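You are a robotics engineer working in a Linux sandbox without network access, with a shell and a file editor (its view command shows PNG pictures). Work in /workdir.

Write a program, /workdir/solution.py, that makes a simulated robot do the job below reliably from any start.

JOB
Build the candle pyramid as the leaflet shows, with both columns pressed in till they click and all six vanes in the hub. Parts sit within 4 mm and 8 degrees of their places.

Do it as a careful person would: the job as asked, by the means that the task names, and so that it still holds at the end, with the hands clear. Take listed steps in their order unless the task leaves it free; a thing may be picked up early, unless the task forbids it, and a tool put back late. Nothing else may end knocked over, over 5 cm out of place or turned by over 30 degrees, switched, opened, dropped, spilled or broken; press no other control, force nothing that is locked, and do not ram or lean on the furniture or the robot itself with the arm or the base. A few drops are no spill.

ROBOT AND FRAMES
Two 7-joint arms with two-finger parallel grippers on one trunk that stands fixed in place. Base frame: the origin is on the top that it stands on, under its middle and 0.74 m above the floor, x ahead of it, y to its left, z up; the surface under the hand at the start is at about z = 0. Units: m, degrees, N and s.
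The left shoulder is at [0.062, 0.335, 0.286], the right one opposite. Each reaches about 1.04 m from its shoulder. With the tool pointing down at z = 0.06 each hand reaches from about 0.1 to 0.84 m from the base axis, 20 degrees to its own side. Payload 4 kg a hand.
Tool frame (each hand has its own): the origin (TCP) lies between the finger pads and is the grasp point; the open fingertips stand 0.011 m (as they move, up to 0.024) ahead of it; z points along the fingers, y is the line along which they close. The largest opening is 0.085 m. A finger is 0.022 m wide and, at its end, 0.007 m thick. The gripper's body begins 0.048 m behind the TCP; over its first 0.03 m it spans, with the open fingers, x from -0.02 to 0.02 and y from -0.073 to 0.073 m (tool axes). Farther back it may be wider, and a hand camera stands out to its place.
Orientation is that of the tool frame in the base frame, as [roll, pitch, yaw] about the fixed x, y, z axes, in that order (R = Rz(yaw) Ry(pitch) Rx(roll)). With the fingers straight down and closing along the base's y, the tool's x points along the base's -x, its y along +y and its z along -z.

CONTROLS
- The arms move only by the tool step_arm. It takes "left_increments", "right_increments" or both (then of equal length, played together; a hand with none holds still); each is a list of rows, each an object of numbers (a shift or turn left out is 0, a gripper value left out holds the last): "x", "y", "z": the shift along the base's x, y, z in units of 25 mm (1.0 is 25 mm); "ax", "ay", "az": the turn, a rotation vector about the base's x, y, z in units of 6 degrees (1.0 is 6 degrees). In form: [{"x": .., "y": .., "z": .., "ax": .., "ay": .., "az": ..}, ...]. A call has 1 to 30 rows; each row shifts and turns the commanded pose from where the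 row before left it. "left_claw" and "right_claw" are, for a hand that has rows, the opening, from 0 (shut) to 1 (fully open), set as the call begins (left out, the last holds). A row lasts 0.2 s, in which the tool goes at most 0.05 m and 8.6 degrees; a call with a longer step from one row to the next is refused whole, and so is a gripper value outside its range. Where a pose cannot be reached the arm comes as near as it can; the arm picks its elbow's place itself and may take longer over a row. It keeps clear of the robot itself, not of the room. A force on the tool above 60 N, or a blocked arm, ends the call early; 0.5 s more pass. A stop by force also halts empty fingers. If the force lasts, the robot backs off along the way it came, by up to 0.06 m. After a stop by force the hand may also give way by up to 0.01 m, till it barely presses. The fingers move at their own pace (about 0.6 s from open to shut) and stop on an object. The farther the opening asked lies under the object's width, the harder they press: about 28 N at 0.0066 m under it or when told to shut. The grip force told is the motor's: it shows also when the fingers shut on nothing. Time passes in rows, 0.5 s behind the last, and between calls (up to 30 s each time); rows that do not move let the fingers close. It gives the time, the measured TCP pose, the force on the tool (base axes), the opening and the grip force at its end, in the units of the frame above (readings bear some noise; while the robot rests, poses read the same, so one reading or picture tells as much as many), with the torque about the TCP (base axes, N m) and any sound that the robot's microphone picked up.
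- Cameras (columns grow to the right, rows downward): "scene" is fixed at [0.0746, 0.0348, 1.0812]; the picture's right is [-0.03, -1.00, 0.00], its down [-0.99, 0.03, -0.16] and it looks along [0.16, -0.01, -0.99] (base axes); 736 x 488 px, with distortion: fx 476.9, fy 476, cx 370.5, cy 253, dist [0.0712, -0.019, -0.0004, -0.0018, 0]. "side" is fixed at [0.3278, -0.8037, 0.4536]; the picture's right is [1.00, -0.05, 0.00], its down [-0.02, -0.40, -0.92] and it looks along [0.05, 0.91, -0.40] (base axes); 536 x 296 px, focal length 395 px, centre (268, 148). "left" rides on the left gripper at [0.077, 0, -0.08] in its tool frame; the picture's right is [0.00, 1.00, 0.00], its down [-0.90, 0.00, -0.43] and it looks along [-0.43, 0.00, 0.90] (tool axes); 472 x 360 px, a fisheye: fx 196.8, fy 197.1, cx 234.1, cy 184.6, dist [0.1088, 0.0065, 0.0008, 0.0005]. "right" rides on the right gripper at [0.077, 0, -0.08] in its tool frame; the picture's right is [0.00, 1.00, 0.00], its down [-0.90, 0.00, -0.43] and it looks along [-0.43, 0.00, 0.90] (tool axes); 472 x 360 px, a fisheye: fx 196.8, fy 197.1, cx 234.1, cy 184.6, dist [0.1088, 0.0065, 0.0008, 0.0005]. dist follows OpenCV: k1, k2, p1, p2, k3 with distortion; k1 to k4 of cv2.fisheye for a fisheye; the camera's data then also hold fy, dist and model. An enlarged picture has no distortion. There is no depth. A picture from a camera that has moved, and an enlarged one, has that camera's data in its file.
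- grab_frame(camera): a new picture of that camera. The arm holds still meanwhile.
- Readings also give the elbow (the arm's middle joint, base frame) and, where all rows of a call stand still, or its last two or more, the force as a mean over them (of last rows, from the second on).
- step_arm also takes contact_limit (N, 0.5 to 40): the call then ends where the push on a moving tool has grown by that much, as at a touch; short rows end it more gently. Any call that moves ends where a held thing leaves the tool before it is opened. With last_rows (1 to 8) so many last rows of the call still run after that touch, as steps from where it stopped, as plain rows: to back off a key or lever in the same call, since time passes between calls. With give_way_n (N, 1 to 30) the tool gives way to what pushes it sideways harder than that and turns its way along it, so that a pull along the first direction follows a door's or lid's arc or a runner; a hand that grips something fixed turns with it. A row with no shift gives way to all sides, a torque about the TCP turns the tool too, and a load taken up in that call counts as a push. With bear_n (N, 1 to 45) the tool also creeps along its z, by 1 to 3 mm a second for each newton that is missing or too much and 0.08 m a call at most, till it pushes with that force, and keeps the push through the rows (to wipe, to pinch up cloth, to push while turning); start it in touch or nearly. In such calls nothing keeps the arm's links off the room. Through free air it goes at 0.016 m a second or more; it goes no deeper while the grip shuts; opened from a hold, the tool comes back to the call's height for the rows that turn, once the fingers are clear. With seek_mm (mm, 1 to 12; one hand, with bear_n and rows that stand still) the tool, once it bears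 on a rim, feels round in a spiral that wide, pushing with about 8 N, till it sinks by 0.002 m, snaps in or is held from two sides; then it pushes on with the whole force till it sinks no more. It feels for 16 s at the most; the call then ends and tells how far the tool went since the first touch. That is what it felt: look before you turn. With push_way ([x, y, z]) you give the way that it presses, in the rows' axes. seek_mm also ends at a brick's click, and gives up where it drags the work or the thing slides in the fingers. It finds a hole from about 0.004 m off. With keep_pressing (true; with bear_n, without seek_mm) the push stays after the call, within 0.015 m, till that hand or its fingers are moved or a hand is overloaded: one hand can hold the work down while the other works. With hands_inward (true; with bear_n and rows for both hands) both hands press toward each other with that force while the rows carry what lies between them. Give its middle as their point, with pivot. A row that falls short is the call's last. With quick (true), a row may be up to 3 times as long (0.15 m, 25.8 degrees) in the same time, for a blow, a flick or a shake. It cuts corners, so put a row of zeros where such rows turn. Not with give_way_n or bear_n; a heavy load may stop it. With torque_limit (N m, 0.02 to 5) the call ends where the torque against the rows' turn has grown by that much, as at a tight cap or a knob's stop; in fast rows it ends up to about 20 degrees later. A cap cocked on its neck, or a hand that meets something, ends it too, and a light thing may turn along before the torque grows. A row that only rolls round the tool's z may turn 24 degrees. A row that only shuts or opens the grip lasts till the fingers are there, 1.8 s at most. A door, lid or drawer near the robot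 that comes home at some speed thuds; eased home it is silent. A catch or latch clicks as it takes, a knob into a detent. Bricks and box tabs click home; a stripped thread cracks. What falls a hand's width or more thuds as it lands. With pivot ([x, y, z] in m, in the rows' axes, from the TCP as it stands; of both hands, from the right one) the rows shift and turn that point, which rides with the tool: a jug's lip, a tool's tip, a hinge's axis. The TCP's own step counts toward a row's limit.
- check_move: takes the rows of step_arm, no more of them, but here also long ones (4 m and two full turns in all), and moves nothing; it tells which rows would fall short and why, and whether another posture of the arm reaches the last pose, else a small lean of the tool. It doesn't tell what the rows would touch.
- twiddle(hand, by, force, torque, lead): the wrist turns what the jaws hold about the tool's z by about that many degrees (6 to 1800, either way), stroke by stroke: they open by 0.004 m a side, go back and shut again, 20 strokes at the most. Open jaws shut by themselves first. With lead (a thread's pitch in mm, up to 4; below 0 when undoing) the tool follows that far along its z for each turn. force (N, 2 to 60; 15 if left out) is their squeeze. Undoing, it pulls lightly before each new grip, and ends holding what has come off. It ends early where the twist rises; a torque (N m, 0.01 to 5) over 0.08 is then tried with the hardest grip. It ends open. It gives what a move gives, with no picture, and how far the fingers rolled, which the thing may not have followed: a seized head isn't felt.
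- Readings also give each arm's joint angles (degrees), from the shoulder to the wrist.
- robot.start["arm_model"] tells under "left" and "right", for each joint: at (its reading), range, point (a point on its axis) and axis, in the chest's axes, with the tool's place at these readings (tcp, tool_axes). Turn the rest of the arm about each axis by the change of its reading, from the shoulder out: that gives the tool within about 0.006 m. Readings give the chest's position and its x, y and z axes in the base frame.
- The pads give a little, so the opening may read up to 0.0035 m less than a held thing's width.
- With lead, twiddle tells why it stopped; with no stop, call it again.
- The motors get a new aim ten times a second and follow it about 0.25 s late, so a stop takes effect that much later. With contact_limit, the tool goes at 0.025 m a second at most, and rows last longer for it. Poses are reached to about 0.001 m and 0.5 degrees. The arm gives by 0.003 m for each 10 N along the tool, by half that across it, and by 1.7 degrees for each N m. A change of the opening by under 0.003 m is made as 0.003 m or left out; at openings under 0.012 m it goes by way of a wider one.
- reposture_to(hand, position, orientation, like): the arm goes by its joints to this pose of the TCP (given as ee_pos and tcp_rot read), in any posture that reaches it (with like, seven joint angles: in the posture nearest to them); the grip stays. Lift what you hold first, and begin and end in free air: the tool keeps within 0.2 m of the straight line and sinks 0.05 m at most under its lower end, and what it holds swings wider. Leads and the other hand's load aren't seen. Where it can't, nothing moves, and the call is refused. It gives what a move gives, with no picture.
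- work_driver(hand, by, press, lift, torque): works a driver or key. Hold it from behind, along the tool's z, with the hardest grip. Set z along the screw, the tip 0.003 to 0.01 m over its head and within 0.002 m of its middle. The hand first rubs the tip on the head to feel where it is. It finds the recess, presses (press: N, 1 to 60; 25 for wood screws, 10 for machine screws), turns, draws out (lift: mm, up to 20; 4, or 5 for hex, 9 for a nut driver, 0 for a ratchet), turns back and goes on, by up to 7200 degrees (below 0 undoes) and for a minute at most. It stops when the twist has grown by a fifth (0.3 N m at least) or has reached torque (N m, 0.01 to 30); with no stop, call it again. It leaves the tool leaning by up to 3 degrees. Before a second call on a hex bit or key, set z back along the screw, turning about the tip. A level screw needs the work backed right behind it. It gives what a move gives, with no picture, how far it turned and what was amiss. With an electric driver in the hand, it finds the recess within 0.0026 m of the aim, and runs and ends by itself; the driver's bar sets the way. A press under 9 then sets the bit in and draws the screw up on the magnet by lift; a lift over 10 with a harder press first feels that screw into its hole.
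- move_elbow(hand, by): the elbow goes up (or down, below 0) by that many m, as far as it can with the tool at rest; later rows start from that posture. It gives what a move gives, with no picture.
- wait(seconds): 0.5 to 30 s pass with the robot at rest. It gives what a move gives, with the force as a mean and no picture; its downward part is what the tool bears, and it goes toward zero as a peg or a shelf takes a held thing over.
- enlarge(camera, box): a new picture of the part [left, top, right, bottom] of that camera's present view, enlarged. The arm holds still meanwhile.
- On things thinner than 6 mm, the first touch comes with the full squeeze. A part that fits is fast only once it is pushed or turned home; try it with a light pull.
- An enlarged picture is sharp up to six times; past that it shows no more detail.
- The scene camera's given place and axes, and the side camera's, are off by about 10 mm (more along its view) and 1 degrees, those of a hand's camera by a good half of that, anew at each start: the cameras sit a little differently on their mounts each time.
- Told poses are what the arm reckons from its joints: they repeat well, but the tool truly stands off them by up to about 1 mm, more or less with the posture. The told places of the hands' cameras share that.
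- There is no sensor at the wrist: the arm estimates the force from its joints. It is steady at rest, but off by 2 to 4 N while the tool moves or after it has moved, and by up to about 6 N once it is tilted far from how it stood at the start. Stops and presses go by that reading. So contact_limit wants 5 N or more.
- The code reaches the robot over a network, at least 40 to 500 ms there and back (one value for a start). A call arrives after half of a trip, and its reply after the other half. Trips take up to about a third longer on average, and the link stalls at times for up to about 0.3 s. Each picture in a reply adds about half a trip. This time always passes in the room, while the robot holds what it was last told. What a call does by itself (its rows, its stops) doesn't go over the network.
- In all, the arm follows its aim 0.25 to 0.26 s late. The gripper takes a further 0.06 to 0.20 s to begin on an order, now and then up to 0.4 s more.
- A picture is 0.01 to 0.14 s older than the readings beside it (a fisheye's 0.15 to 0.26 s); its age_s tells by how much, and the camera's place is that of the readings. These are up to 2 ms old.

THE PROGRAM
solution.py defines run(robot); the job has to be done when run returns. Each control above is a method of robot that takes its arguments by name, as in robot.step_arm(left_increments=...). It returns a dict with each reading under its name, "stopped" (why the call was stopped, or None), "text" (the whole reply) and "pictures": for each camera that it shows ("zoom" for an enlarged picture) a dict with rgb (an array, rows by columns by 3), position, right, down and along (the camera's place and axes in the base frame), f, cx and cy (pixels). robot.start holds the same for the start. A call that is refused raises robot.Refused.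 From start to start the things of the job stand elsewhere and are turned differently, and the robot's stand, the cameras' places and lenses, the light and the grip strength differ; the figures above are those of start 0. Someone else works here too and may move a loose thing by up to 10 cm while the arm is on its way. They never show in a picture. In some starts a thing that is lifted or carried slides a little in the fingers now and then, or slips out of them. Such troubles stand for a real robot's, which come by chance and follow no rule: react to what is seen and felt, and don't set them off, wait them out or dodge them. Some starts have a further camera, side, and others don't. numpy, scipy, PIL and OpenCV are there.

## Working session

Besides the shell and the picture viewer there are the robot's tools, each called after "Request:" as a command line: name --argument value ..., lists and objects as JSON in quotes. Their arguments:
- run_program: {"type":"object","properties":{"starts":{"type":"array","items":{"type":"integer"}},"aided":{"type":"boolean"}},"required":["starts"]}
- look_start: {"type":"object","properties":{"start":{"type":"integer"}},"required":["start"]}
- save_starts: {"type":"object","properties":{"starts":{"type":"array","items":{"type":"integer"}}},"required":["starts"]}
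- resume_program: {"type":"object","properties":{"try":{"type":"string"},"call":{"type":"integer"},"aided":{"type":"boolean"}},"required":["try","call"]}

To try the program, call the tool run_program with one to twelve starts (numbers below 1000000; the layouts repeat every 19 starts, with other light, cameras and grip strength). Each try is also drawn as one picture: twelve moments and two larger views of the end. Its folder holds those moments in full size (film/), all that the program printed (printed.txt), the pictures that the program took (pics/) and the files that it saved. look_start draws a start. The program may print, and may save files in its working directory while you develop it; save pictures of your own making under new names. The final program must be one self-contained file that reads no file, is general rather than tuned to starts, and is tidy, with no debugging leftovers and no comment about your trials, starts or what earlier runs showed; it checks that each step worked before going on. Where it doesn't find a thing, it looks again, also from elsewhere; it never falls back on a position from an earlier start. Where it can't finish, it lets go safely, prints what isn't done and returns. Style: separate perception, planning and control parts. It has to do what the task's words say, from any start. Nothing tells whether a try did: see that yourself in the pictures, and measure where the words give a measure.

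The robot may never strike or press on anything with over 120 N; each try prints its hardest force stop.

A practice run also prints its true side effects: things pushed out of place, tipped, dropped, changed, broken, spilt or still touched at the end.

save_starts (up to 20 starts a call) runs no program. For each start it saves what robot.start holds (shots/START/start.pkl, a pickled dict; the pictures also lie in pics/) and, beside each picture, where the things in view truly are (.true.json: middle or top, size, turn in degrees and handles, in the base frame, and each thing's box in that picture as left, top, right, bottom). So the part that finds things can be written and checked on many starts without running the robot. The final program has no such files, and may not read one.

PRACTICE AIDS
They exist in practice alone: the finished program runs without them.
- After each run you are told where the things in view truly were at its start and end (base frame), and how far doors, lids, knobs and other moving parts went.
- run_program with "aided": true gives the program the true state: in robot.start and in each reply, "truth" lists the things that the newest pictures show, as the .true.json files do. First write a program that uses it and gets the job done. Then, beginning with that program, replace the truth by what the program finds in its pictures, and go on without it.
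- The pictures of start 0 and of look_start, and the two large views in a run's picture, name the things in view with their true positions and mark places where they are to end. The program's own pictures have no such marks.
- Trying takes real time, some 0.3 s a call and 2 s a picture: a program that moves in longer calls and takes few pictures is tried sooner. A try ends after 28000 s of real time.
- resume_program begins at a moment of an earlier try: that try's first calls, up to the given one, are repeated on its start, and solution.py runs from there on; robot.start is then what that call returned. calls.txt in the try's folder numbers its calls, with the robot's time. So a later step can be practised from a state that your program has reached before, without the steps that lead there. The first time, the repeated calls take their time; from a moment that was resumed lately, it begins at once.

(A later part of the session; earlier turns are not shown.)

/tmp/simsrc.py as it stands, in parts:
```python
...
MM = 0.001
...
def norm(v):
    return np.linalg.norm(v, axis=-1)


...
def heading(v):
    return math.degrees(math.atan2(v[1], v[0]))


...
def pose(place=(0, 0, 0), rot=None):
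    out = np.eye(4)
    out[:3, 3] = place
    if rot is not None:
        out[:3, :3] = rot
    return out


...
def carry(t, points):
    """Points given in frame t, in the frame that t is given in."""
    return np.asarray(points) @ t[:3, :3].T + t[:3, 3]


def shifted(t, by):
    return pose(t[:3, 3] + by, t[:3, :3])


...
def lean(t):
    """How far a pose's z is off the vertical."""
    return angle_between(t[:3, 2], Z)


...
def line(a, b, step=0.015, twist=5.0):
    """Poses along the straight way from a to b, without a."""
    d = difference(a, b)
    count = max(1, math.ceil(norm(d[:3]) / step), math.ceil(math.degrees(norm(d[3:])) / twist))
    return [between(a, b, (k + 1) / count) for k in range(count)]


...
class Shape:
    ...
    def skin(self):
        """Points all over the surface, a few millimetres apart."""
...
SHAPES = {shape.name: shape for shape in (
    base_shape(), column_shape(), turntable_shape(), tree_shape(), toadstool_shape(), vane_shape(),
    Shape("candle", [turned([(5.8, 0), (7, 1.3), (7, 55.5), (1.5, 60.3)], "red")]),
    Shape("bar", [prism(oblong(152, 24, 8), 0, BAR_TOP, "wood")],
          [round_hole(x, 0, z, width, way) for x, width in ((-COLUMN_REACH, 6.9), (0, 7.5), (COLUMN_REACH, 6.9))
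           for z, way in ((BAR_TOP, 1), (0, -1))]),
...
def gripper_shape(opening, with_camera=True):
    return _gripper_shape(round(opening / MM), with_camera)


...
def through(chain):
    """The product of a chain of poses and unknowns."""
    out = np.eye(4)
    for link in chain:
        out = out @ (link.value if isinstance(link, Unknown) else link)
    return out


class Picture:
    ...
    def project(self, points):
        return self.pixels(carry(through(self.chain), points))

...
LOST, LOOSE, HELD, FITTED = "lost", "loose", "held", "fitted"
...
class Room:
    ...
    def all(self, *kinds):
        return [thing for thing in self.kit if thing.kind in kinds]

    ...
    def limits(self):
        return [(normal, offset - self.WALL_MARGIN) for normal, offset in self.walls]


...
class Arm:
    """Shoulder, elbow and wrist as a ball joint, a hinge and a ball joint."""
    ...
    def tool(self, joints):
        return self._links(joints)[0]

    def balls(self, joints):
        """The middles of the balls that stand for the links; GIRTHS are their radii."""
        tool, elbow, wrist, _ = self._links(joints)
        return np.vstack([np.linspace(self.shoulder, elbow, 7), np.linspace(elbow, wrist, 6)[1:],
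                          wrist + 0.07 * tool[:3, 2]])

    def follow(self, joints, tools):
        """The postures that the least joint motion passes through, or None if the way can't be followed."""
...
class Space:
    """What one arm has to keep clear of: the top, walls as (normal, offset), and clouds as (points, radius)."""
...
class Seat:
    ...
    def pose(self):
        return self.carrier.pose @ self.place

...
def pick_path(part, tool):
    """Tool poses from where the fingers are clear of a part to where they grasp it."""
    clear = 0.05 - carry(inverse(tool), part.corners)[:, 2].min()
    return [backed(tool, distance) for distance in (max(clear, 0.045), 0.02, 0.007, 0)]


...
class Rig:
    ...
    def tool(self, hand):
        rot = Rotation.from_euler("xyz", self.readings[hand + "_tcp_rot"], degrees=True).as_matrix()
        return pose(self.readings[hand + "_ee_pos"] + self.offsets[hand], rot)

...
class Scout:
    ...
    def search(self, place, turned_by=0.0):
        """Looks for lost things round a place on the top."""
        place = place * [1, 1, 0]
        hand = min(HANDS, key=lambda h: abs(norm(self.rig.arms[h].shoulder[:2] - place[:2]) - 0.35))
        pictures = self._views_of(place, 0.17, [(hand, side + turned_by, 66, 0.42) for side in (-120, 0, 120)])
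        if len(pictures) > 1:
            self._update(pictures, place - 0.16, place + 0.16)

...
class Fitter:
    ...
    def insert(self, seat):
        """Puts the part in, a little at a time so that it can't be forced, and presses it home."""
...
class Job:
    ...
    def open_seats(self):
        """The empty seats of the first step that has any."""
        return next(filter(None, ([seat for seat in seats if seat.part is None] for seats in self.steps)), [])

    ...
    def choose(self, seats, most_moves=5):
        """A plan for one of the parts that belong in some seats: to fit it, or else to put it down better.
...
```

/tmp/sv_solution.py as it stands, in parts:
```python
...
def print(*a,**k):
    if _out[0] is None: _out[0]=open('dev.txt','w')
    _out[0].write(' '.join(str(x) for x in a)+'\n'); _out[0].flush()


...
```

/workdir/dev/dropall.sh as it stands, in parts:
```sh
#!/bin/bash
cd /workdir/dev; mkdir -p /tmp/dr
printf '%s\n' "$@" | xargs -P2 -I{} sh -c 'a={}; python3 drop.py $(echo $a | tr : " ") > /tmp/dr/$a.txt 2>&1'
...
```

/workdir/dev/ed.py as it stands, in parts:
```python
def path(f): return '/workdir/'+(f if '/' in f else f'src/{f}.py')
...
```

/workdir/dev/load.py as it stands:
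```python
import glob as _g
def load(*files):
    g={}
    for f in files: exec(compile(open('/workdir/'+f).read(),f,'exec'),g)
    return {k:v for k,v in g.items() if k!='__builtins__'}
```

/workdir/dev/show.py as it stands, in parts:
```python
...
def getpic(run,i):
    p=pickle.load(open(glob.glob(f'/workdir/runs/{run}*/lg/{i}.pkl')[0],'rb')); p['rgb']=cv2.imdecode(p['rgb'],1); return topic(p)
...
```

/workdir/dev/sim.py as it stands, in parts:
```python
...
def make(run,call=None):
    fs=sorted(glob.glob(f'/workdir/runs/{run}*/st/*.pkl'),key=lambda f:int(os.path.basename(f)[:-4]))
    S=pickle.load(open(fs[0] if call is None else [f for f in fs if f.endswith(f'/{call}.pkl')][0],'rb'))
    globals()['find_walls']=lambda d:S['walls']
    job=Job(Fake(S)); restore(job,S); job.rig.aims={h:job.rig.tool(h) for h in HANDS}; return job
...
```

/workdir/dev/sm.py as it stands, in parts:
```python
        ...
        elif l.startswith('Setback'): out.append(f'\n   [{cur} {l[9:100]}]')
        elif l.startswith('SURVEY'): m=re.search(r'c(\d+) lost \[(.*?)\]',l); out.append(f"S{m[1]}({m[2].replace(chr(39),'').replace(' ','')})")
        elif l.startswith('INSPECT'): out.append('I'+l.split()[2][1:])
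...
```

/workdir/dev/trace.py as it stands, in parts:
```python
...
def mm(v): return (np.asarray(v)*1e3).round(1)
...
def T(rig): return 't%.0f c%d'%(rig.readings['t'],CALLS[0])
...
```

```bash
cd /workdir; grep -n "PLAN.*knob" runs/019_start46/dev.txt | head -30; awk '/PLAN.*knob/{f=1} f' runs/019_start46/dev.txt | grep -v "^  press\|^ watch\|^ park" | cut -c1-200 | head -90; cat dev/show.py dev/d8.py
```

```text
213:PLAN t789 c459 knob [ 165.6 -205.8    8.5] lean 0 left Seat cost 32/103 tilt 30 side 71 cpu 95
228:PLAN t842 c491 knob [282.5  -8.7 163. ] lean 1 left NoneType cost 0/14 tilt 1 side -16 cpu 98
236:PLAN t873 c506 knob [ 137.3 -340.     8.4] lean 0 right Seat cost 44/183 tilt 45 side -138 cpu 100
248:PLAN t930 c530 knob [ 119.3 -238.1    8.5] lean 0 left Seat cost 32/111 tilt 30 side 74 cpu 108
305:PLAN t1155 c672 knob [334.6 397.9   8.5] lean 0 left Seat cost 18/114 tilt 12 side 30 cpu 130
366:PLAN t1400 c829 knob [344.8 399.8   8.5] lean 0 left Seat cost 8/141 tilt 0 side 27 cpu 155
423:PLAN t1611 c969 knob [343.6 398.6  10. ] lean 23 left Seat cost 0/157 tilt 23 side -5 cpu 176
481:PLAN t1839 c1115 knob [339.5 401.    8.6] lean 0 right Seat cost 32/194 tilt 30 side -90 cpu 198
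536:PLAN t2015 c1239 knob [ 540.7 -221.3    9.9] lean 22 right Seat cost 32/140 tilt 8 side 88 cpu 219
544:PLAN t2056 c1258 knob [ 519.2 -204.5    8.5] lean 173 left Spot cost 60/270 tilt 20 side -25 cpu 278
552:PLAN t2136 c1280 knob [343.7 397.2   8.5] lean 0 left Seat cost 18/193 tilt 12 side 167 cpu 285
608:PLAN t2352 c1417 knob [336.3 397.    8.5] lean 0 left Seat cost 10/229 tilt 12 side 29 cpu 310
667:PLAN t2582 c1564 knob [330.6 415.8  11.2] lean 2 right Seat cost 24/241 tilt 32 side -91 cpu 329
PLAN t789 c459 knob [ 165.6 -205.8    8.5] lean 0 left Seat cost 32/103 tilt 30 side 71 cpu 95
 confirm 0.97 [-0.5  0.2  0. ] 2.4 pic 126
 picked t810 c467 opening 18.5
 meas l sup 1.00 0.80 0.80 part [-0.1  0.1  0.6  0.2  0.1  0.2] guide [ 0.9  0.8  0.1 -0.1 -0.1  0.3] off [-0.3 -0.8 80.9] 0.4 pic 127
 meas lr sup 0.97 0.78 0.78 part [-0.  -0.1  0.  -1.2 -0.   0. ] guide [-0.7 -0.6 -0.4  0.  -0.1 -0. ] off [ 0.4  0.8 22.2] 1.2 pic 128
 meas lr sup 0.93 0.81 0.81 part [-0.1 -0.2 -0.2 -0.2 -0.   0.1] guide [-0.1 -0.3 -0.1  0.1  0.  -0. ] off [-0.   0.  13.2] 0.3 pic 130
 entered t829 c481 off [0.4 0.2 7.6]
 inserted t838 c487 clicked False off [ 0.4 -0.3  3.2] F [ 1.9 -1.3  2.1]
 meas lr sup 0.90 0.79 0.79 part [-0.4  0.4  0.2  0.6  0.8 -0.8] guide [-0.   0.4 -0.2 -0.  -0.  -0.1] off [ 0.3 -0.2  3.5] 1.2 pic 132

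PLAN t842 c491 knob [282.5  -8.7 163. ] lean 1 left NoneType cost 0/14 tilt 1 side -16 cpu 98
 confirm 0.93 [0.2 0.1 0. ] 0.5 pic 134
 meas lr sup 0.96 0.81 0.88 part [-0.4 -0.3 -3.2  0.4  1.1 -1.5] guide [ 0.  -0.   0.3 -0.   0.4  0.2] off [-0.  -0.2  0.1] 2.0 pic 135

PLAN t873 c506 knob [ 137.3 -340.     8.4] lean 0 right Seat cost 44/183 tilt 45 side -138 cpu 100
 confirm 0.98 [ 0.5  1.4 -0. ] 0.8 pic 137
  >> call 515 step_arm t=894 None ["right hand out of reach, approached as far as the arm can: row 4 (row 4: the arm would meet the robot's body; short by 0.004 m and 0.0 degrees)"]
 picked t894 c515 opening 17.9
  >> call 516 step_arm t=895 None ["right hand out of reach, approached as far as the arm can: row 1 (row 1: the arm would meet the robot's body; short by 0.01 m and 0.0 degrees)"]
  >> call 518 step_arm t=899 None ["right hand out of reach, approached as far as the arm can: row 1 (row 1: the arm would meet the robot's body; short by 0.01 m and 0.0 degrees)"]
  >> call 520 step_arm t=901 None ["right hand out of reach, approached as far as the arm can: row 2 (row 2: the arm would meet the robot's body; short by 0.006 m and 0.0 degrees)"]
 LOSE knob loose [ 138.  -338.4   22.3]
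Setback: the right hand didn't arrive: it fell short.
SURVEY t930 c530 lost [] ba84 ho97 ra94 tu84 hu93 ba100 co87 co87 va92 va92 va92 va90 va89 va88 ca93 ca97 ca96 ca98 tr71 tr76 to94 kn86 kn93 cpu 105

PLAN t930 c530 knob [ 119.3 -238.1    8.5] lean 0 left Seat cost 32/111 tilt 30 side 74 cpu 108
 confirm 0.95 [ 0.3 -1.   0.3] 1.2 pic 141
 picked t952 c541 opening 18.8
 meas l sup 0.90 0.71 0.76 part [-0.   0.5  0.6  1.7 -0.4  0.1] guide [ 0.3 -1.2 -0.   0.2  0.2 -0.2] off [-0.7 -0.1 81.1] 2.0 pic 142
 meas lr sup 0.83 0.85 0.88 part [ 0.5  2.   0.6  2.1 -0.4  0. ] guide [ 0.3 -0.1 -0.2  0.   0.1 -0. ] off [ 1.6  0.8 23.2] 2.5 pic 143
 meas lr sup 0.77 0.84 0.84 part [ 0.1  0.5  0.1  2.9 -0.8  0. ] guide [-0.  -0.  -0.   0.  -0.1 -0. ] off [-0.1  0.6 13.7] 3.1 pic 145
 meas lr sup 0.76 0.87 0.87 part [-0.1  0.4 -0.1  1.4  0.4  0.4] guide [ 0.  -0.   0.1 -0.  -0.  -0. ] off [ 0.2  0.4 12.7] 1.4 pic 147
 meas lr sup 0.82 0.80 0.80 part [-0.  -0.2  0.   0.9 -0.2  0. ] guide [-0.1  0.1 -0.1 -0.1 -0.1 -0. ] off [-0.1  0.  22.3] 0.7 pic 149
 meas lr sup 0.71 0.77 0.77 part [-0.1  0.  -0.  -1.1  0.5  0. ] guide [-0.1 -0.1 -0.1 -0.1 -0.1 -0. ] off [ 0.  -0.  12.9] 1.1 pic 151
 meas lr sup 0.83 0.80 0.80 part [ 0.2  0.4  0.   0.5 -0.1 -0.1] guide [ 0.1  0.   0.1 -0.  -0.  -0. ] off [ 0.3  0.3 22.1] 0.5 pic 153
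 meas lr sup 0.73 0.72 0.72 part [-0.1 -0.7  0.1 -3.3  0.8 -0.2] guide [ 0.3  0.  -0.   0.  -0.  -0. ] off [-0.9 -0.6 13. ] 3.4 pic 155
 meas lr sup 0.88 0.74 0.77 part [-0.   0.3  0.1 -1.1  0.6  0.1] guide [-0.  0. -0. -0. -0. -0.] off [-0.1  0.3 22. ] 1.2 pic 157
 meas lr sup 0.81 0.69 0.69 part [-0.2 -0.4 -0.  -1.4  0.5  0.2] guide [-0.1 -0.2 -0.   0.  -0.   0. ] off [-0.4 -0.7 12.6] 1.4 pic 159
 meas lr sup 0.88 0.77 0.80 part [ 0.2  0.3  0.   0.2 -0.2 -0.1] guide [ 0.1  0.2  0.1 -0.  -0.   0. ] off [ 0.8 -0.2 21.7] 0.4 pic 161
 meas lr sup 0.81 0.72 0.72 part [-0.2 -0.6 -0.1 -0.2  0.2  0. ] guide [-0.  -0.1 -0.   0.  -0.  -0. ] off [-0.4 -0.3 12.8] 0.5 pic 163
 meas lr sup 0.89 0.78 0.80 part [ 0.   0.2 -0.1  0.  -0.   0.1] guide [-0.  -0.   0.1  0.  -0.   0. ] off [ 0.1  0.3 22.4] 0.1 pic 165
 meas lr sup 0.80 0.71 0.71 part [-0.  -0.1  0.2 -0.9  0.4  0. ] guide [ 0.   0.1 -0.  -0.  -0.   0. ] off [-0.1 -0.2 12.7] 0.9 pic 167
 meas lr sup 0.88 0.74 0.77 part [-0.  -0.2 -0.1 -1.9  0.5  0. ] guide [ 0.  -0.1  0.1  0.  -0.  -0. ] off [-0.8  0.3 22.1] 1.7 pic 169
 meas lr sup 0.75 0.69 0.73 part [-0.1 -0.1  0.  -1.7  0.6  0.2] guide [ 0.1 -0.1 -0.1  0.   0.   0. ] off [-0.2 -0.4 13.3] 1.8 pic 171
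 meas lr sup 0.82 0.69 0.73 part [ 0.1  0.5  0.2  0.1 -0.1  0.2] guide [ 0.   0.1 -0.  -0.  -0.   0. ] off [ 0.7  0.4 21.7] 0.2 pic 173
 meas lr sup 0.78 0.68 0.73 part [ 0.1 -0.  -0.2  1.6 -0.6 -0. ] guide [ 0.1  0.   0.1  0.  -0.  -0. ] off [-0.   0.1 12.4] 1.9 pic 175
 meas lr sup 0.94 0.00 0.00 part [-0.1 -0.3  0.1 -1.6  0.4 -0. ] guide [0. 0. 0. 0. 0. 0.] off [-0.9  0.6 70. ] 1.7 pic 177
 LOSE knob loose [340.  400.8  11.5]
Setback: the knob didn't go in.
INSPECT t1133 c665 pics 179 .. 182 cpu 125
    column [ 0.3  0.1 -0.3  0.1 -0.  -0. ] 0.87 
    column [ 0.1 -0.3 -0.  -0.  -0.1  0. ] 0.89 
    turntable [ 0.1  0.2 -0.1  0.   0.   0. ] 0.74 
    tree [ 0.  -0.   0.2 -1.1  0.6  0. ] 0.41 
    toadstool [-0.7 -0.3  0.5 -0.6  0.5 -0. ] 0.87 
    tree [ 0.4  0.1  0.1  0.4 -0.5 -0. ] 0.88 
    candle [-0.1 -0.5  1.1 -0.5 -0.2 -0. ] 0.90 
    candle [ 0.4  0.1  0.6 -0.9 -0.6 -0. ] 0.97 
    candle [0.  0.1 0.8 0.1 0.  0. ] 0.86 
    candle [-0.3 -0.1  0.6 -0.3  0.   0. ] 0.94 
    bar [ 0.3 -0.1 -0.6  0.3  0.   0.2] 0.93 
    knob [-0.  -0.1 -0.4  0.6  2.2 -0. ] 0.98 
SURVEY t1155 c672 lost [] ba84 ho97 ra94 tu74 hu93 ba93 co87 co89 va92 va92 va92 va90 va89 va88 ca94 ca90 ca97 ca86 tr41 tr88 to87 kn93 kn98 cpu 126

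PLAN t1155 c672 knob [334.6 397.9   8.5] lean 0 left Seat cost 18/114 tilt 12 side 30 cpu 130
 confirm 0.95 [-1.3 -0.8  0.2] 0.8 pic 186
 picked t1173 c680 opening 18.5
 meas l sup 0.86 0.87 0.90 part [-0.1 -0.2  0.7 -1.3 -0.2  0. ] guide [0.6 0.  0.2 0.3 0.4 0.2] off [-0.6  0.1 81.2] 0.6 pic 187
 meas lr sup 0.91 0.74 0.76 part [-0.2  0.8  0.6  0.4  0.1  0.2] guide [-0.   0.4 -0.3  0.  -0.  -0. ] off [ 0.9  1.  22.4] 0.2 pic 188
 meas lr sup 0.89 0.64 0.69 part [-0.  -0.1  0.  -0.   0.1  0. ] guide [ 0.  -0.   0.1 -0.  -0.  -0.1] off [ 0.4 -0.  12.7] 0.1 pic 190
 meas lr sup 0.94 0.71 0.71 part [-0.   0.2  0.2 -1.  -0.3  0. ] guide [-0.2  0.2 -0.3 -0.  -0.1  0. ] off [ 1.   0.4 22.4] 1.0 pic 192
 meas lr sup 0.94 0.67 0.67 part [ 0.2 -0.7 -0.1 -4.9 -1.3 -0. ] guide [ 0. -0.  0. -0. -0. -0.] off [-1.1 -0.3 13.3] 5.4 pic 194
 meas lr sup 0.93 0.70 0.73 part [ 0.2 -0.2 -0.  -1.  -0.3 -0. ] guide [-0.1  0.2 -0.1 -0.  -0.  -0. ] off [-0.   0.  13.1] 1.0 pic 196
 meas lr sup 0.90 0.65 0.70 part [-0.1 -0.2  1.2  0.9  0.5  0.2] guide [ 0.1 -0.   0.1 -0.   0.  -0. ] off [-0.5  0.1 22.5] 1.0 pic 198
 meas lr sup 0.80 0.61 0.67 part [ 0.1 -0.3 -0.  -1.2 -0.3 -0. ] guide [ 0.   0.   0.2  0.   0.  -0. ] off [-0.1 -0.2 12.9] 0.8 pic 200
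 meas lr sup 0.89 0.66 0.71 part [-0.2  0.2  0.5  0.8  0.1 -0. ] guide [ 0.  -0.1  0.  -0.   0.  -0. ] off [ 0.3  0.3 22.4] 0.8 pic 202
 meas lr sup 0.82 0.64 0.69 part [ 0.2 -0.1 -0.3 -0.2  0.1 -0. ] guide [ 0.1  0.1  0.2  0.   0.  -0. ] off [ 0.1  0.1 12.6] 0.2 pic 204
 meas lr sup 0.91 0.63 0.68 part [-0.1 -0.   0.3 -1.4 -0.4 -0.2] guide [-0.1 -0.1 -0.  -0.  -0.  -0. ] off [ 0.2  0.2 22.5] 1.4 pic 206
 meas lr sup 0.88 0.65 0.70 part [ 0.2 -0.4 -0.3 -0.1 -0.  -0.1] guide [ 0.2 -0.1  0.1  0.   0.   0. ] off [-0.5 -0.2 13.3] 0.3 pic 208
 meas lr sup 0.89 0.66 0.70 part [-0.2 -0.2  0.5 -3.1 -0.8 -0.2] guide [-0.2 -0.3 -0.1  0.  -0.  -0. ] off [ 0.2  0.2 22.6] 3.3 pic 210
 meas lr sup 0.89 0.64 0.69 part [ 0.5 -0.6 -0.1 -4.9 -1.4 -0. ] guide [ 0.2  0.3  0.1 -0.   0.   0. ] off [-0.4 -0.4 12.4] 5.1 pic 212
 meas lr sup 0.89 0.69 0.72 part [-0.3  0.8  0.1  4.5  1.2  0.1] guide [-0.1  0.   0.1 -0.   0.  -0. ] off [ 0.6  0.1 13.6] 4.8 pic 214
 meas lr sup 0.88 0.64 0.69 part [ 0.2 -0.6 -0.  -3.7 -1.  -0.1] guide [-0.2 -0.   0.1  0.  -0.  -0. ] off [-0.9 -0.4 12.9] 3.9 pic 216
 meas lr sup 0.98 0.73 0.76 part [-0.   0.2  0.3  1.6  0.5 -0.1] guide [ 0.2  0.1 -0.1 -0.1 -0.  -0. ] off [ 0.5  0.3 22.9] 1.7 pic 218
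 meas lr sup 0.83 0.66 0.70 part [-0.1  0.5 -0.2  3.1  0.8 -0.1] guide [-0.1  0.1  0.1 -0.  -0.  -0. ] off [ 0.3 -0.4 11.9] 3.1 pic 220
 meas lr sup 0.92 0.67 0.71 part [-0.1  0.4 -0.1  3.3  1.   0.1] guide [ 0.1 -0.   0.1  0.  -0.  -0. ] off [ 1.   0.2 13.4] 3.4 pic 222
 meas lr sup 0.88 0.61 0.67 part [-0.1 -0.2  0.1 -0.6 -0.2  0.1] guide [ 0.1  0.1  0.  -0.   0.   0. ] off [-0.2  0.  13.1] 0.4 pic 224
 meas lr sup 0.92 0.65 0.70 part [-0.1 -0.1  0.2 -2.8 -0.9 -0.3] guide [-0.2 -0.1 -0.  -0.  -0.   0. ] off [ 0.1 -0.2 22.8] 2.9 pic 226
 meas lr sup 0.85 0.64 0.68 part [ 0.2 -0.1 -0.  -0.2 -0.1  0. ] guide [ 0.1  0.1 -0.  -0.   0.   0. ] off [-0.2 -0.7 12.9] 0.3 pic 228
 meas lr sup 0.81 0.00 0.00 part [ 0.  -0.2 -0.2 -0.6 -0.2 -0.1] guide [0. 0. 0. 0. 0. 0.] off [-1.   0.7 69.4] 0.4 pic 230
"""show.py RUN i j k ...: logged pictures with the fitted shapes drawn in"""
from lg import *
def getpic(run,i):
    p=pickle.load(open(glob.glob(f'/workdir/runs/{run}*/lg/{i}.pkl')[0],'rb')); p['rgb']=cv2.imdecode(p['rgb'],1); return topic(p)
def drawn(P,scale=1.3,shown=None):
    p=P.rec; shown=shown or p.get('shown',[]); al=[(SHAPES[k],T) for k,T in shown+p.get('others',[])]
    ss=[Sighting(P,SHAPES[k],[T],[b for b in al if b[1] is not T]) for k,T in shown]
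    if ss: fit(ss,[P.wobble],0,(3,2.5))
    im=overlay(P,ss,scale); cv2.putText(im,' '.join('%s %.2f(%d)'%(s.shape.name[:3],s.support,len(s.points)) for s in ss),(4,16),0,.5,(0,255,255),1); return im
if __name__=='__main__':
    ims=[drawn(getpic(sys.argv[1],i)) for i in sys.argv[2:]]; mont(ims,min(3,len(ims)),'/workdir/view/a.png')
"""d8.py RUN x y z [first]: crops of logged pictures that show a point"""
from show import *
run=sys.argv[1]; pt=np.array([float(v) for v in sys.argv[2:5]]); first=int(sys.argv[5]) if len(sys.argv)>5 else 0; R=float(sys.argv[6]) if len(sys.argv)>6 else .09
ims=[]
for i in range(first,first+200):
    try: P=getpic(run,i)
    except IndexError: break
    c=carry(through(P.chain),pt)
    if c[2]<=0: continue
    u=P.project(pt); r=int(R*P.focal/c[2]); im=P.rec['rgb']
    if 30<u[0]<im.shape[1]-30 and 30<u[1]<im.shape[0]-30:
        im=cv2.resize(cv2.getRectSubPix(im[...,::-1].copy(),(2*r,2*r),(float(u[0]),float(u[1]))),(360,360)); cv2.putText(im,str(i),(4,16),0,.5,(0,255,255),1); ims.append(im)
    if len(ims)==4: break
cv2.imwrite('/workdir/view/a.png',np.hstack(ims))
```

```bash
cd /workdir; cat dev/lg.py | head -40; awk '/PLAN.*knob/{print $0; getline; print}' runs/019_start46/dev.txt | grep confirm | cut -c1-100; cat > dev/kn.py <<'E'
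from show import *
def crop(P,pt,R=.016,size=240,draw=None):
    c=carry(through(P.chain),pt); u=P.project(pt); r=int(R*P.focal/c[2]); im=P.rec['rgb']
    im=cv2.resize(cv2.getRectSubPix(im[...,::-1].copy(),(2*r,2*r),(float(u[0]),float(u[1]))),(size,size),interpolation=cv2.INTER_CUBIC)
    if draw is not None:
        for q in (draw-u)*size/(2*r)+size/2: cv2.circle(im,(int(q[0]),int(q[1])),1,(0,255,0),-1)
    cv2.putText(im,'%.1f px/mm'%(P.focal/c[2]/1000),(4,size-6),0,.4,(0,255,255),1)
    return im
def knob_at(P):
    p=P.rec
    if p['tag']=='meas': return p['shown'][0][1]
E
cat > /tmp/t3.py <<'E'
import sys; sys.path.insert(0,'/workdir/dev')
from kn import *
import re
L=open('/workdir/runs/019_start46/dev.txt').read().split('\n'); ims=[]
for k,l in enumerate(L):
    if l.startswith('PLAN') and ' knob ' in l and 'Seat' in l:
        at=np.array([float(v) for v in re.search(r'\[(.*?)\]',l).group(1).split()])*MM
        ii=[int(m.split()[-1]) for m in L[k+1:k+9] if m.startswith((' confirm',' meas'))][:3]
        if len(ii)<3: continue
        row=[]
        for i in ii[:3]+[ii[2]+1]:
            P=getpic('019_start46',i); T=knob_at(P); im=crop(P,at if T is None else carry(T,SHAPES['knob'].middle),size=180); cv2.putText(im,str(i),(4,14),0,.5,(0,255,255),1); row.append(im)
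        ims.append(np.vstack(row))
cv2.imwrite('/workdir/view/a.png',np.hstack(ims[:9]))
E
cd dev; python3 /tmp/t3.py
```

```text
import pickle,sys,glob
from load import load
globals().update(load(*sorted(f[9:] for f in glob.glob('/workdir/src/*.py')),'dev/tools.py'))
def getlog(run):
    D=pickle.load(open(f'/workdir/runs/{run}/log.pkl','rb'))
    for p in D[0]: p['rgb']=cv2.imdecode(p['rgb'],1)
    return D
ARMS={}
def topic(p,lens=None,shift=.25,twist=.04):
    if not ARMS:
        st=pickle.load(open('/workdir/shots/0/start.pkl','rb')); ARMS.update({h:Arm(st['arm_model'][h],np.array(st['chest position'])) for h in HANDS})
    class R:
        arms=ARMS; tool=lambda s,h:p['T'][h]; joints=lambda s,h:p['q'][h]; opening=lambda s,h:p['opening'][h]
    P=Picture(p,[Unknown(np.eye(4),shift,twist),p['lens'] if lens is None else lens,inverse(p['T'][p['hand']])],p['hand'],Rig.cover(R(),p['hand'])); P.rec=p; P.rgb=p['rgb']; return P
import json
RUNS={2:'010_start2',**{k:f'011_start{k}' for k in (5,6,8,10,11,16,18)}}
NAMES={'base':'base','knob':'knob','turntable':'turntable','toadstool':'toadstool','tree':'tree','candle':'candle','bar':'bar','hub':'hub','wooden vane':'vane'}
def truth(k):
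    out=[]
    for f in glob.glob(f'/workdir/shots/{k%19}/pics/*.true.json'):
        for t in json.load(open(f))['things']:
            kind=[v for n,v in NAMES.items() if n in t['name']][0]
            if not any(norm(np.array(t['centre'])-o[1])<.002 for o in out): out.append((kind,np.array(t['centre']),t['yaw'],t['tilt']))
    return out
 confirm 0.97 [-0.5  0.2  0. ] 2.4 pic 126
 confirm 0.93 [0.2 0.1 0. ] 0.5 pic 134
 confirm 0.95 [ 0.3 -1.   0.3] 1.2 pic 141
 confirm 0.95 [-1.3 -0.8  0.2] 0.8 pic 186
 confirm 0.93 [-0.7 -0.8  0.1] 0.5 pic 239
 confirm 0.97 [-0.3  0.1  0.1] 0.9 pic 284
 confirm 0.83 [-1.1  2.6  0.6] 0.1 pic 331
 confirm 0.97 [ 0.5 -0.4  0. ] 0.3 pic 374
 confirm 0.85 [-0.1 -0.1  0. ] 0.9 pic 383
 confirm 0.97 [-0.7 -0.4  0.1] 0.6 pic 426
 confirm 0.95 [-1.   0.2  0.1] 1.3 pic 475
```

View /workdir/view/a.png

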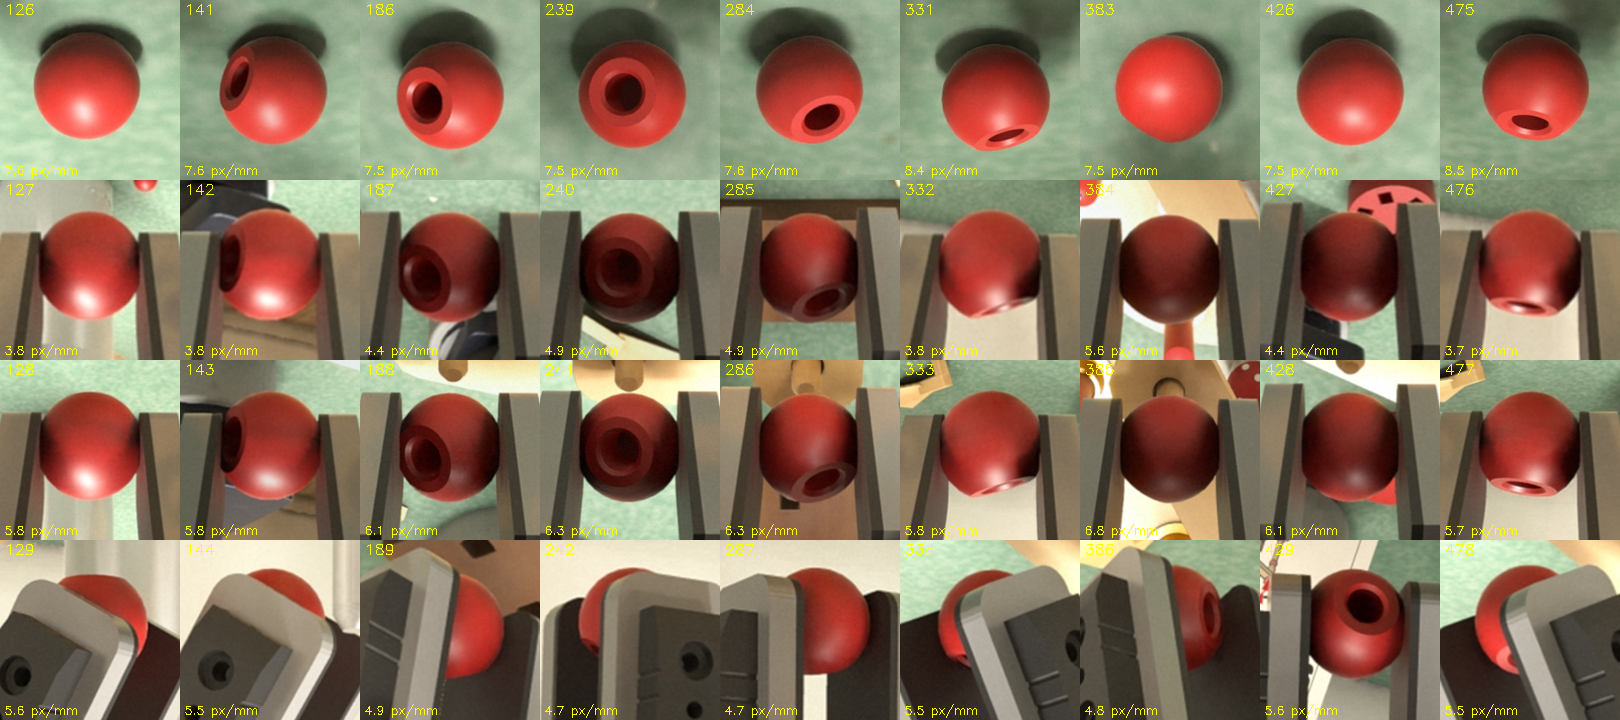

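```bash
cd /workdir; for s in 47 48 49 51 52; do echo == $s; awk '/^PLAN/{f=($4=="knob")} f' runs/019_start$s/dev.txt | grep "PLAN\|press\|inserted\|call\|meas" | awk '/inserted|NoneType/{g=1} /Seat/{g=0} g||/PLAN/' | sed 's/part \[.*off/off/' | cut -c1-130; done | head -90
```

```text
== 47
PLAN t785 c446 knob [168.7 -65.6   8.5] lean 0 left Seat cost 0/72 tilt 0 side 62 cpu 89
 inserted t830 c474 clicked False off [ 0.1 -0.3  3.8] F [-1.2 -1.3  0.2]
 meas lr sup 0.89 0.64 0.74 off [ 0.4 -0.1  4.4] 0.6 pic 132
PLAN t833 c478 knob [333.3  71.3 165.3] lean 1 left NoneType cost 0/10 tilt 1 side 87 cpu 91
  press t847 c486 asked -11.1 got [ 0.   0.2 -3.8] F [-3.1  0.8  0.1]
  press t853 c488 asked -16.0 got [ 0.3 -0.3 -1.2] F [-1.9  1.5  2.3]
  press t860 c490 asked -19.8 got [ 0.1 -0.1 -0.6] F [-1.8  1.1  3.3]
 meas lr sup 0.86 0.74 0.72 off [ 0.5 -0.4  1.9] 1.7 pic 135
PLAN t863 c493 knob [ 254.6 -345.5    8.4] lean 0 right Seat cost 32/107 tilt 30 side 30 cpu 96
 inserted t914 c519 clicked False off [ 0.2 -0.1  6. ] F [-1.6  0.6 -1. ]
 meas rl sup 0.97 0.69 0.76 off [ 0.3 -0.1  5.7] 0.8 pic 143
PLAN t917 c523 knob [332.9 -57.2 166. ] lean 1 right NoneType cost 0/12 tilt 1 side 27 cpu 99
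  press t932 c531 asked -11.3 got [ 0.8  0.8 -4.6] F [ 0.6 -0.2  1.1]
  press t938 c533 asked -16.4 got [-0.4 -0.5 -1.7] F [0.1 0.1 1. ]
  press t945 c535 asked -20.0 got [-0.2 -0.5 -0.5] F [-0.6 -0.3 -0.6]
 meas rl sup 0.97 0.74 0.76 off [0.7 0.6 2.6] 1.9 pic 146
PLAN t948 c538 knob [332.8 -56.8 163.2] lean 2 right NoneType cost 0/13 tilt 2 side 42 cpu 100
  press t962 c546 asked -11.1 got [ 0.3  0.5 -3.8] F [-0.4 -0.8 -0.9]
  press t968 c548 asked -14.4 got [ 0.   0.  -0.2] F [-1.2 -0.2 -1.4]
  press t974 c550 asked -19.2 got [-0.2 -0.1  0. ] F [-0.9 -0.7 -1.9]
 meas rl sup 0.94 0.76 0.78 off [0.6 0.5 1.6] 2.1 pic 149
== 48
PLAN t774 c450 knob [  80.8 -214.9    8.4] lean 0 left Seat cost 32/106 tilt 30 side 74 cpu 91
 inserted t816 c475 clicked False off [ 0.4 -0.6  6.4] F [0.1 3.2 2.7]
 meas lr sup 0.93 0.80 0.80 off [ 0.6 -0.6  5.4] 0.9 pic 132
PLAN t819 c479 knob [334.1 -31.8 165. ] lean 1 right NoneType cost 0/15 tilt 1 side -32 cpu 93
  press t838 c488 asked -11.3 got [ 0.5  0.8 -4.1] F [ 1.2  0.8 -0.6]
  press t844 c490 asked -16.2 got [ 0.1 -0.1 -0.9] F [ 0.6  1.3 -0.2]
  press t852 c492 asked -21.1 got [-0.7  0.2 -0.6] F [-0.3  0.  -2.2]
 meas rl sup 0.89 0.65 0.77 off [0.4 0.6 2.7] 0.8 pic 135
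PLAN t859 c498 knob [334.3 -31.3 162.6] lean 1 right NoneType cost 0/14 tilt 1 side -13 cpu 95
  press t873 c506 asked -11.0 got [ 0.3 -0.1 -2.9] F [ 0.4  2.6 -1.3]
  press t878 c508 asked -15.2 got [ 0.1  0.  -0.1] F [ 0.5  2.6 -1.6]
  press t886 c510 asked -20.2 got [-0.1  0.2 -0.5] F [ 0.2  2.8 -1.3]
 meas rl sup 0.89 0.68 0.77 off [0.4 0.6 2.1] 0.1 pic 138
PLAN t888 c513 knob [ 260.6 -368.6    8.5] lean 0 right Seat cost 32/121 tilt 30 side 63 cpu 98
 inserted t936 c540 clicked False off [0.4 0.1 5.5] F [ 0.2  1.7 -1.2]
 meas rl sup 0.92 0.68 0.79 off [ 0.4 -0.6  5.4] 1.1 pic 146
PLAN t939 c544 knob [340.5  96.2 165.2] lean 1 left NoneType cost 0/14 tilt 1 side -34 cpu 101
  press t960 c553 asked -10.9 got [-0.1 -0.6 -3.8] F [-0.2  1.   3.1]
  press t966 c555 asked -16.3 got [ 0.1  0.3 -0.5] F [-0.2  1.7  3.9]
  press t973 c557 asked -21.4 got [ 0.   0.1 -0.5] F [-1.2  1.3  1.9]
 meas lr sup 0.81 0.88 0.88 off [ 0.7 -0.9  3.2] 1.3 pic 149
PLAN t980 c561 knob [340.5  95.7 163.5] lean 1 left NoneType cost 0/12 tilt 1 side -36 cpu 102
  press t993 c569 asked -11.3 got [ 0.1 -0.3 -3.7] F [-0.1  2.1  1.1]
  press t999 c571 asked -15.4 got [ 0.   0.  -0.2] F [-0.7  2.1  1.5]
  press t1006 c573 asked -20.3 got [-0.1  0.1 -0.5] F [-0.8  2.6  1.2]
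 meas lr sup 0.85 0.89 0.91 off [ 0.7 -0.5  2.8] 3.2 pic 152
== 49
PLAN t981 c504 knob [ 75.8 -70.3   8.5] lean 0 left Seat cost 18/122 tilt 12 side -30 cpu 105
 inserted t1039 c534 clicked False off [0.6 0.1 2.8] F [ 0.  -2.2 -4.5]
 meas lr sup 0.97 0.66 0.66 off [0.1 0.  3.9] 0.8 pic 141
PLAN t1043 c538 knob [242.8 107.4 164.5] lean 1 left NoneType cost 0/15 tilt 1 side -27 cpu 107
  press t1058 c546 asked -10.9 got [ 0.3 -0.2 -4.1] F [ 0.4 -1.2  1.6]
  press t1064 c548 asked -14.7 got [ 0.3  0.  -0.8] F [-0.6 -0.3  2. ]
  press t1072 c550 asked -18.6 got [-0.7  0.4 -1. ] F [0.8 1.  1.5]
 meas lr sup 0.90 0.84 0.86 off [ 0.2 -0.2  0.6] 2.2 pic 144
PLAN t1074 c553 knob [ 467.6 -257.5    8.5] lean 0 right Seat cost 0/68 tilt 0 side 4 cpu 108
 inserted t1132 c585 clicked False off [0.1 0.6 4.6] F [-0.2  0.8  1.7]
 meas rl sup 0.90 0.60 0.78 off [0.2 0.2 3.8] 0.3 pic 152
PLAN t1136 c589 knob [246.  -19.3 164.4] lean 0 right NoneType cost 0/13 tilt 0 side 91 cpu 111
  press t1151 c597 asked -11.2 got [ 0.4  0.5 -4.7] F [-0.7  1.   3.1]
  press t1157 c599 asked -14.5 got [ 0.2 -0.4 -0.6] F [-1.6  1.3  4. ]
  press t1164 c601 asked -18.9 got [-0.6 -0.5 -1.8] F [-1.3  0.5  1.6]
 meas rl sup 0.86 0.57 0.81 off [0.8 0.5 0.8] 3.2 pic 155
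== 51
PLAN t835 c482 knob [ 158.3 -240.5    8.5] lean 0 left Seat cost 32/110 tilt 30 side 87 cpu 101
 inserted t894 c516 clicked False off [ 0.1 -0.1  5.5] F [0.3 0.6 1.3]
 meas lr sup 0.93 0.66 0.74 off [0.1 0.4 5.1] 1.5 pic 139
PLAN t897 c520 knob [342.5 -57.6 165. ] lean 2 right NoneType cost 0/14 tilt 2 side 48 cpu 105
  press t917 c529 asked -11.2 got [ 0.5  0.6 -4.1] F [-0.1  2.2  2.9]
  press t923 c531 asked -16.0 got [ 0.3 -0.3 -0.2] F [0.6 0.9 3.2]
  press t930 c533 asked -21.5 got [-0.7  0.6 -1. ] F [-0.2  0.5  2.1]
 meas rl sup 0.93 0.87 0.87 off [0.8 1.2 3.2] 1.0 pic 142
PLAN t939 c539 knob [344.2 -57.2 163.3] lean 1 right NoneType cost 0/11 tilt 1 side 48 cpu 106
  press t952 c547 asked -11.1 got [ 0.   0.4 -3.6] F [-1.   1.4  1.1]
  press t958 c549 asked -15.2 got [ 0.1  0.1 -0.4] F [-1.5  1.3  3.4]
  press t964 c551 asked -19.8 got [-0.1 -0.4 -0.5] F [-1.1  1.6  1.3]
 meas rl sup 0.94 0.77 0.84 off [1.  0.8 2.1] 2.3 pic 145
PLAN t967 c554 knob [ 286.4 -375.7    8.5] lean 0 right Seat cost 32/114 tilt 30 side 59 cpu 110
 inserted t1024 c587 clicked False off [0.6 0.1 2.7] F [-1.8  1.6  0.7]
 meas rl sup 0.87 0.65 0.72 off [0.2 0.1 2.6] 1.1 pic 153
PLAN t1027 c591 knob [337.2  69.5 162.3] lean 1 left NoneType cost 0/16 tilt 1 side -40 cpu 112
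  press t1048 c600 asked -10.7 got [ 0.3  0.5 -3.9] F [1.6 0.6 1.1]
 meas lr sup 0.84 0.77 0.82 off [ 0.  -0.   0.1] 3.7 pic 156
== 52
PLAN t802 c474 knob [ 470.8 -167.8    8.4] lean 0 right Seat cost 0/59 tilt 0 side -80 cpu 89
 inserted t840 c500 clicked False off [0.1 0.2 5.1] F [ 0.1 -0.6 -3. ]
 meas rl sup 0.98 0.70 0.78 off [0.3 0.2 4.9] 0.5 pic 135
```

```bash
cd /workdir; cat > /tmp/t4.py <<'E'
import sys; sys.path.insert(0,'/workdir/dev')
from sim import *
import sim
job=make('019_start46',506); rig=job.rig
k=[t for t in job.room.all('knob') if t.state==LOOSE][0]
p=pickle.load(open(f'/workdir/runs/019_start46/lg/137.pkl','rb')); T=p['T']['right']; q=p['q']['right']; arm=rig.arms['right']; print(q,mm(T[:3,3]),mm(arm.shoulder))
S=Space(arm,q,[arm.foot],job.room.limits())
pl=job.choose(job.open_seats()); G=k.pose@pl.tool; print(mm(G[:3,3]), 180-lean(G), heading(G[:3,0]))
for name,Ts in (('in',pick_path(k,G)),('up',[shifted(G,h*Z) for h in (0,.007,.014,.02,.03)])):
    for t in Ts:
        q=arm.follow(q,line(arm.tool(q),t))[-1]; B=arm.balls(q); F,r=arm.foot
        d=norm(B[3:,None]-F)-r-Arm.GIRTHS[3:,None]; i,j=np.unravel_index(d.argmin(),d.shape)
        sk=carry(t,gripper_shape(.019).skin); e=norm(sk[:,None]-F)-r; a,b=np.unravel_index(e.argmin(),e.shape)
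        print(name,mm(t[:3,3]),q.round(0),'arm',mm(d.min()),i+3,j,'hand',mm(e.min()),mm(gripper_shape(.019).skin[a]),b,'wrist',mm(B[11]))
E
cd dev; python3 /tmp/t4.py; grep -h "would meet\|out of reach" ../runs/01[5-9]*/dev.txt | cut -c1-220 | head -20
```

```text
[  57.4   49.    36.6  132.   -15.    51.6 -144.2] [ 170.1 -310.5   56.9] [  59.9 -330.1  285.7]
[ 145.9 -332.3   25.4] 44.999508018154756 -138.25118339548257
in [ 169.6 -311.1   57.2] [  57.   50.   36.  131.  -16.   51. -144.] arm 83.4 3 11 hand 31.4 [11.  16.5 21.1] 2 wrist [ 332.9 -165.4  276.1]
in [ 156.4 -322.9   39.6] [  55.   53.   34.  134.  -18.   45. -142.] arm 83.4 3 11 hand 16.7 [ 8.  16.5 24.3] 1 wrist [ 319.7 -177.2  258.4]
in [ 149.5 -329.    30.4] [  54.   54.   33.  136.  -19.   42. -141.] arm 83.4 3 11 hand 9.4 [ 7.  23.  18.3] 1 wrist [ 312.8 -183.3  249.2]
in [ 145.9 -332.3   25.4] [  53.   55.   32.  136.  -20.   40. -141.] arm 83.4 3 11 hand 6.0 [ 7.  23.  18.3] 1 wrist [ 309.1 -186.6  244.3]
up [ 145.9 -332.3   25.4] [  53.   55.   32.  136.  -20.   40. -141.] arm 83.4 3 11 hand 6.0 [ 7.  23.  18.3] 1 wrist [ 309.1 -186.6  244.3]
up [ 145.9 -332.3   32.4] [  54.   54.   33.  137.  -19.   42. -141.] arm 83.4 3 11 hand 5.4 [ 7.  23.  18.3] 1 wrist [ 309.1 -186.6  251.3]
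up [ 145.9 -332.3   39.4] [  55.   53.   34.  137.  -18.   43. -141.] arm 83.4 3 11 hand 5.6 [ 7.  23.  18.3] 1 wrist [ 309.1 -186.6  258.3]
up [ 145.9 -332.3   45.4] [  55.   52.   34.  137.  -18.   44. -142.] arm 83.4 3 11 hand 6.5 [ 7.  23.  18.3] 1 wrist [ 309.1 -186.6  264.3]
up [ 145.9 -332.3   55.4] [  56.   50.   36.  137.  -16.   45. -142.] arm 83.4 3 11 hand 5.6 [ 7.  23.  18.3] 2 wrist [ 309.1 -186.6  274.3]
  >> call 515 step_arm t=894 None ["right hand out of reach, approached as far as the arm can: row 4 (row 4: the arm would meet the robot's body; short by 0.004 m and 0.0 degrees)"]
  >> call 516 step_arm t=895 None ["right hand out of reach, approached as far as the arm can: row 1 (row 1: the arm would meet the robot's body; short by 0.01 m and 0.0 degrees)"]
  >> call 518 step_arm t=899 None ["right hand out of reach, approached as far as the arm can: row 1 (row 1: the arm would meet the robot's body; short by 0.01 m and 0.0 degrees)"]
  >> call 520 step_arm t=901 None ["right hand out of reach, approached as far as the arm can: row 2 (row 2: the arm would meet the robot's body; short by 0.006 m and 0.0 degrees)"]
```

```bash
cd /workdir; cat src/a_geometry.py dev/ed.py; grep -n "line(" src/*.py | grep -v "outline\|def line" | cut -c1-170
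```

```text
"""Builds the candle pyramid of the leaflet with a two-armed robot.

The file has these parts, in this order: geometry, the shapes of the kit, perception, planning, control, the job.
Lengths are in metres and angles in degrees, unless a name or a docstring says otherwise.
"""
import collections
import contextlib
import functools
import heapq
import itertools
import math
import re
from dataclasses import dataclass, replace

import cv2
import numpy as np
from scipy import ndimage
from scipy.spatial import ConvexHull, cKDTree
from scipy.spatial.transform import Rotation

# ======================================================================================================================
# Geometry
# ======================================================================================================================

MM = 0.001
X, Y, Z = np.eye(3)
HANDS = ("left", "right")


def unit(v):
    v = np.asarray(v, float)
    return v / np.maximum(np.linalg.norm(v, axis=-1, keepdims=True), 1e-12)


def norm(v):
    return np.linalg.norm(v, axis=-1)


def wrap(angle, period=360.0):
    return (angle + period / 2) % period - period / 2


def heading(v):
    return math.degrees(math.atan2(v[1], v[0]))


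def angle_between(a, b):
    return math.degrees(math.acos(np.clip(unit(a) @ unit(b), -1, 1)))


def turn(axis, angle):
    """The rotation matrix about an axis."""
    x, y, z = unit(axis)
    c, s = math.cos(math.radians(angle)), math.sin(math.radians(angle))
    k = np.array([[0, -z, y], [z, 0, -x], [-y, x, 0]])
    return np.eye(3) + s * k + (1 - c) * k @ k


def turn_onto(a, b):
    """The least rotation that takes direction a to direction b."""
    axis = np.cross(a, b)
    if norm(axis) < 1e-9:
        axis = np.cross(a, X if abs(unit(a)[0]) < 0.9 else Y)
    return turn(axis, angle_between(a, b))


def rotation_vector(rot):
    return Rotation.from_matrix(rot).as_rotvec(degrees=True)


def pose(place=(0, 0, 0), rot=None):
    out = np.eye(4)
    out[:3, 3] = place
    if rot is not None:
        out[:3, :3] = rot
    return out


def spin(angle):
    """The pose that turns about z."""
    return pose(rot=turn(Z, angle))


def inverse(t):
    return pose(-t[:3, :3].T @ t[:3, 3], t[:3, :3].T)


def carry(t, points):
    """Points given in frame t, in the frame that t is given in."""
    return np.asarray(points) @ t[:3, :3].T + t[:3, 3]


def shifted(t, by):
    return pose(t[:3, 3] + by, t[:3, :3])


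def nudged(t, step):
    """A pose moved by (shift in metres, rotation vector in radians) in its own axes."""
    return t @ pose(step[:3], Rotation.from_rotvec(step[3:]).as_matrix())


def difference(a, b):
    """The step with which nudged takes pose a to pose b."""
    d = inverse(a) @ b
    return np.concatenate([d[:3, 3], Rotation.from_matrix(d[:3, :3]).as_rotvec()])


def between(a, b, share):
    rot = Rotation.from_rotvec(share * Rotation.from_matrix(b[:3, :3] @ a[:3, :3].T).as_rotvec()).as_matrix()
    return pose(a[:3, 3] + share * (b[:3, 3] - a[:3, 3]), rot @ a[:3, :3])


def lean(t):
    """How far a pose's z is off the vertical."""
    return angle_between(t[:3, 2], Z)


def ring(radius, count, phase=0.0, z=0.0):
    a = np.radians(phase + 360.0 * np.arange(count) / count)
    return np.stack([radius * np.cos(a), radius * np.sin(a), np.full(count, z)], 1)


def thinned(points, spacing):
    """The first of the points in each cube of a grid."""
    return points[np.sort(np.unique(np.floor(points / spacing).astype(int), axis=0, return_index=True)[1])]


def raised(t, height):
    """A pose lifted to a height, if it is lower."""
    return shifted(t, max(0.0, height - t[2, 3]) * Z)


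def line(a, b, step=0.015, twist=5.0):
    """Poses along the straight way from a to b, without a."""
    d = difference(a, b)
    count = max(1, math.ceil(norm(d[:3]) / step), math.ceil(math.degrees(norm(d[3:])) / twist))
    return [between(a, b, (k + 1) / count) for k in range(count)]


def other_hand(hand):
    return HANDS[1 - HANDS.index(hand)]
def path(f): return '/workdir/'+(f if '/' in f else f'src/{f}.py')
def sub(f,a,b):
    f=path(f); s=open(f).read(); assert s.count(a)==1,(f,s.count(a),a); open(f,'w').write(s.replace(a,b))
def cut(f,a,b,new):
    """replace from the start of a up to (not including) b"""
    f=path(f); s=open(f).read(); i=s.index(a); j=s.index(b,i) if b else len(s); open(f,'w').write(s[:i]+new+s[j:])
src/g_motion.py:197:        path = self.arm.follow(joints, [tool for a, b in zip(poses, poses[1:]) for tool in line(a, b)])
src/g_motion.py:267:            if (roomy or not aside.any()) and self.free(line(tool, out), opening, load, least):
src/g_motion.py:283:            tools = [tool for a, b in zip(way, way[1:]) for tool in line(a, b)]
src/j_mover.py:25:            path = rig.arms[hand].follow(rig.joints(hand), line(rig.tool(hand), tool))
```

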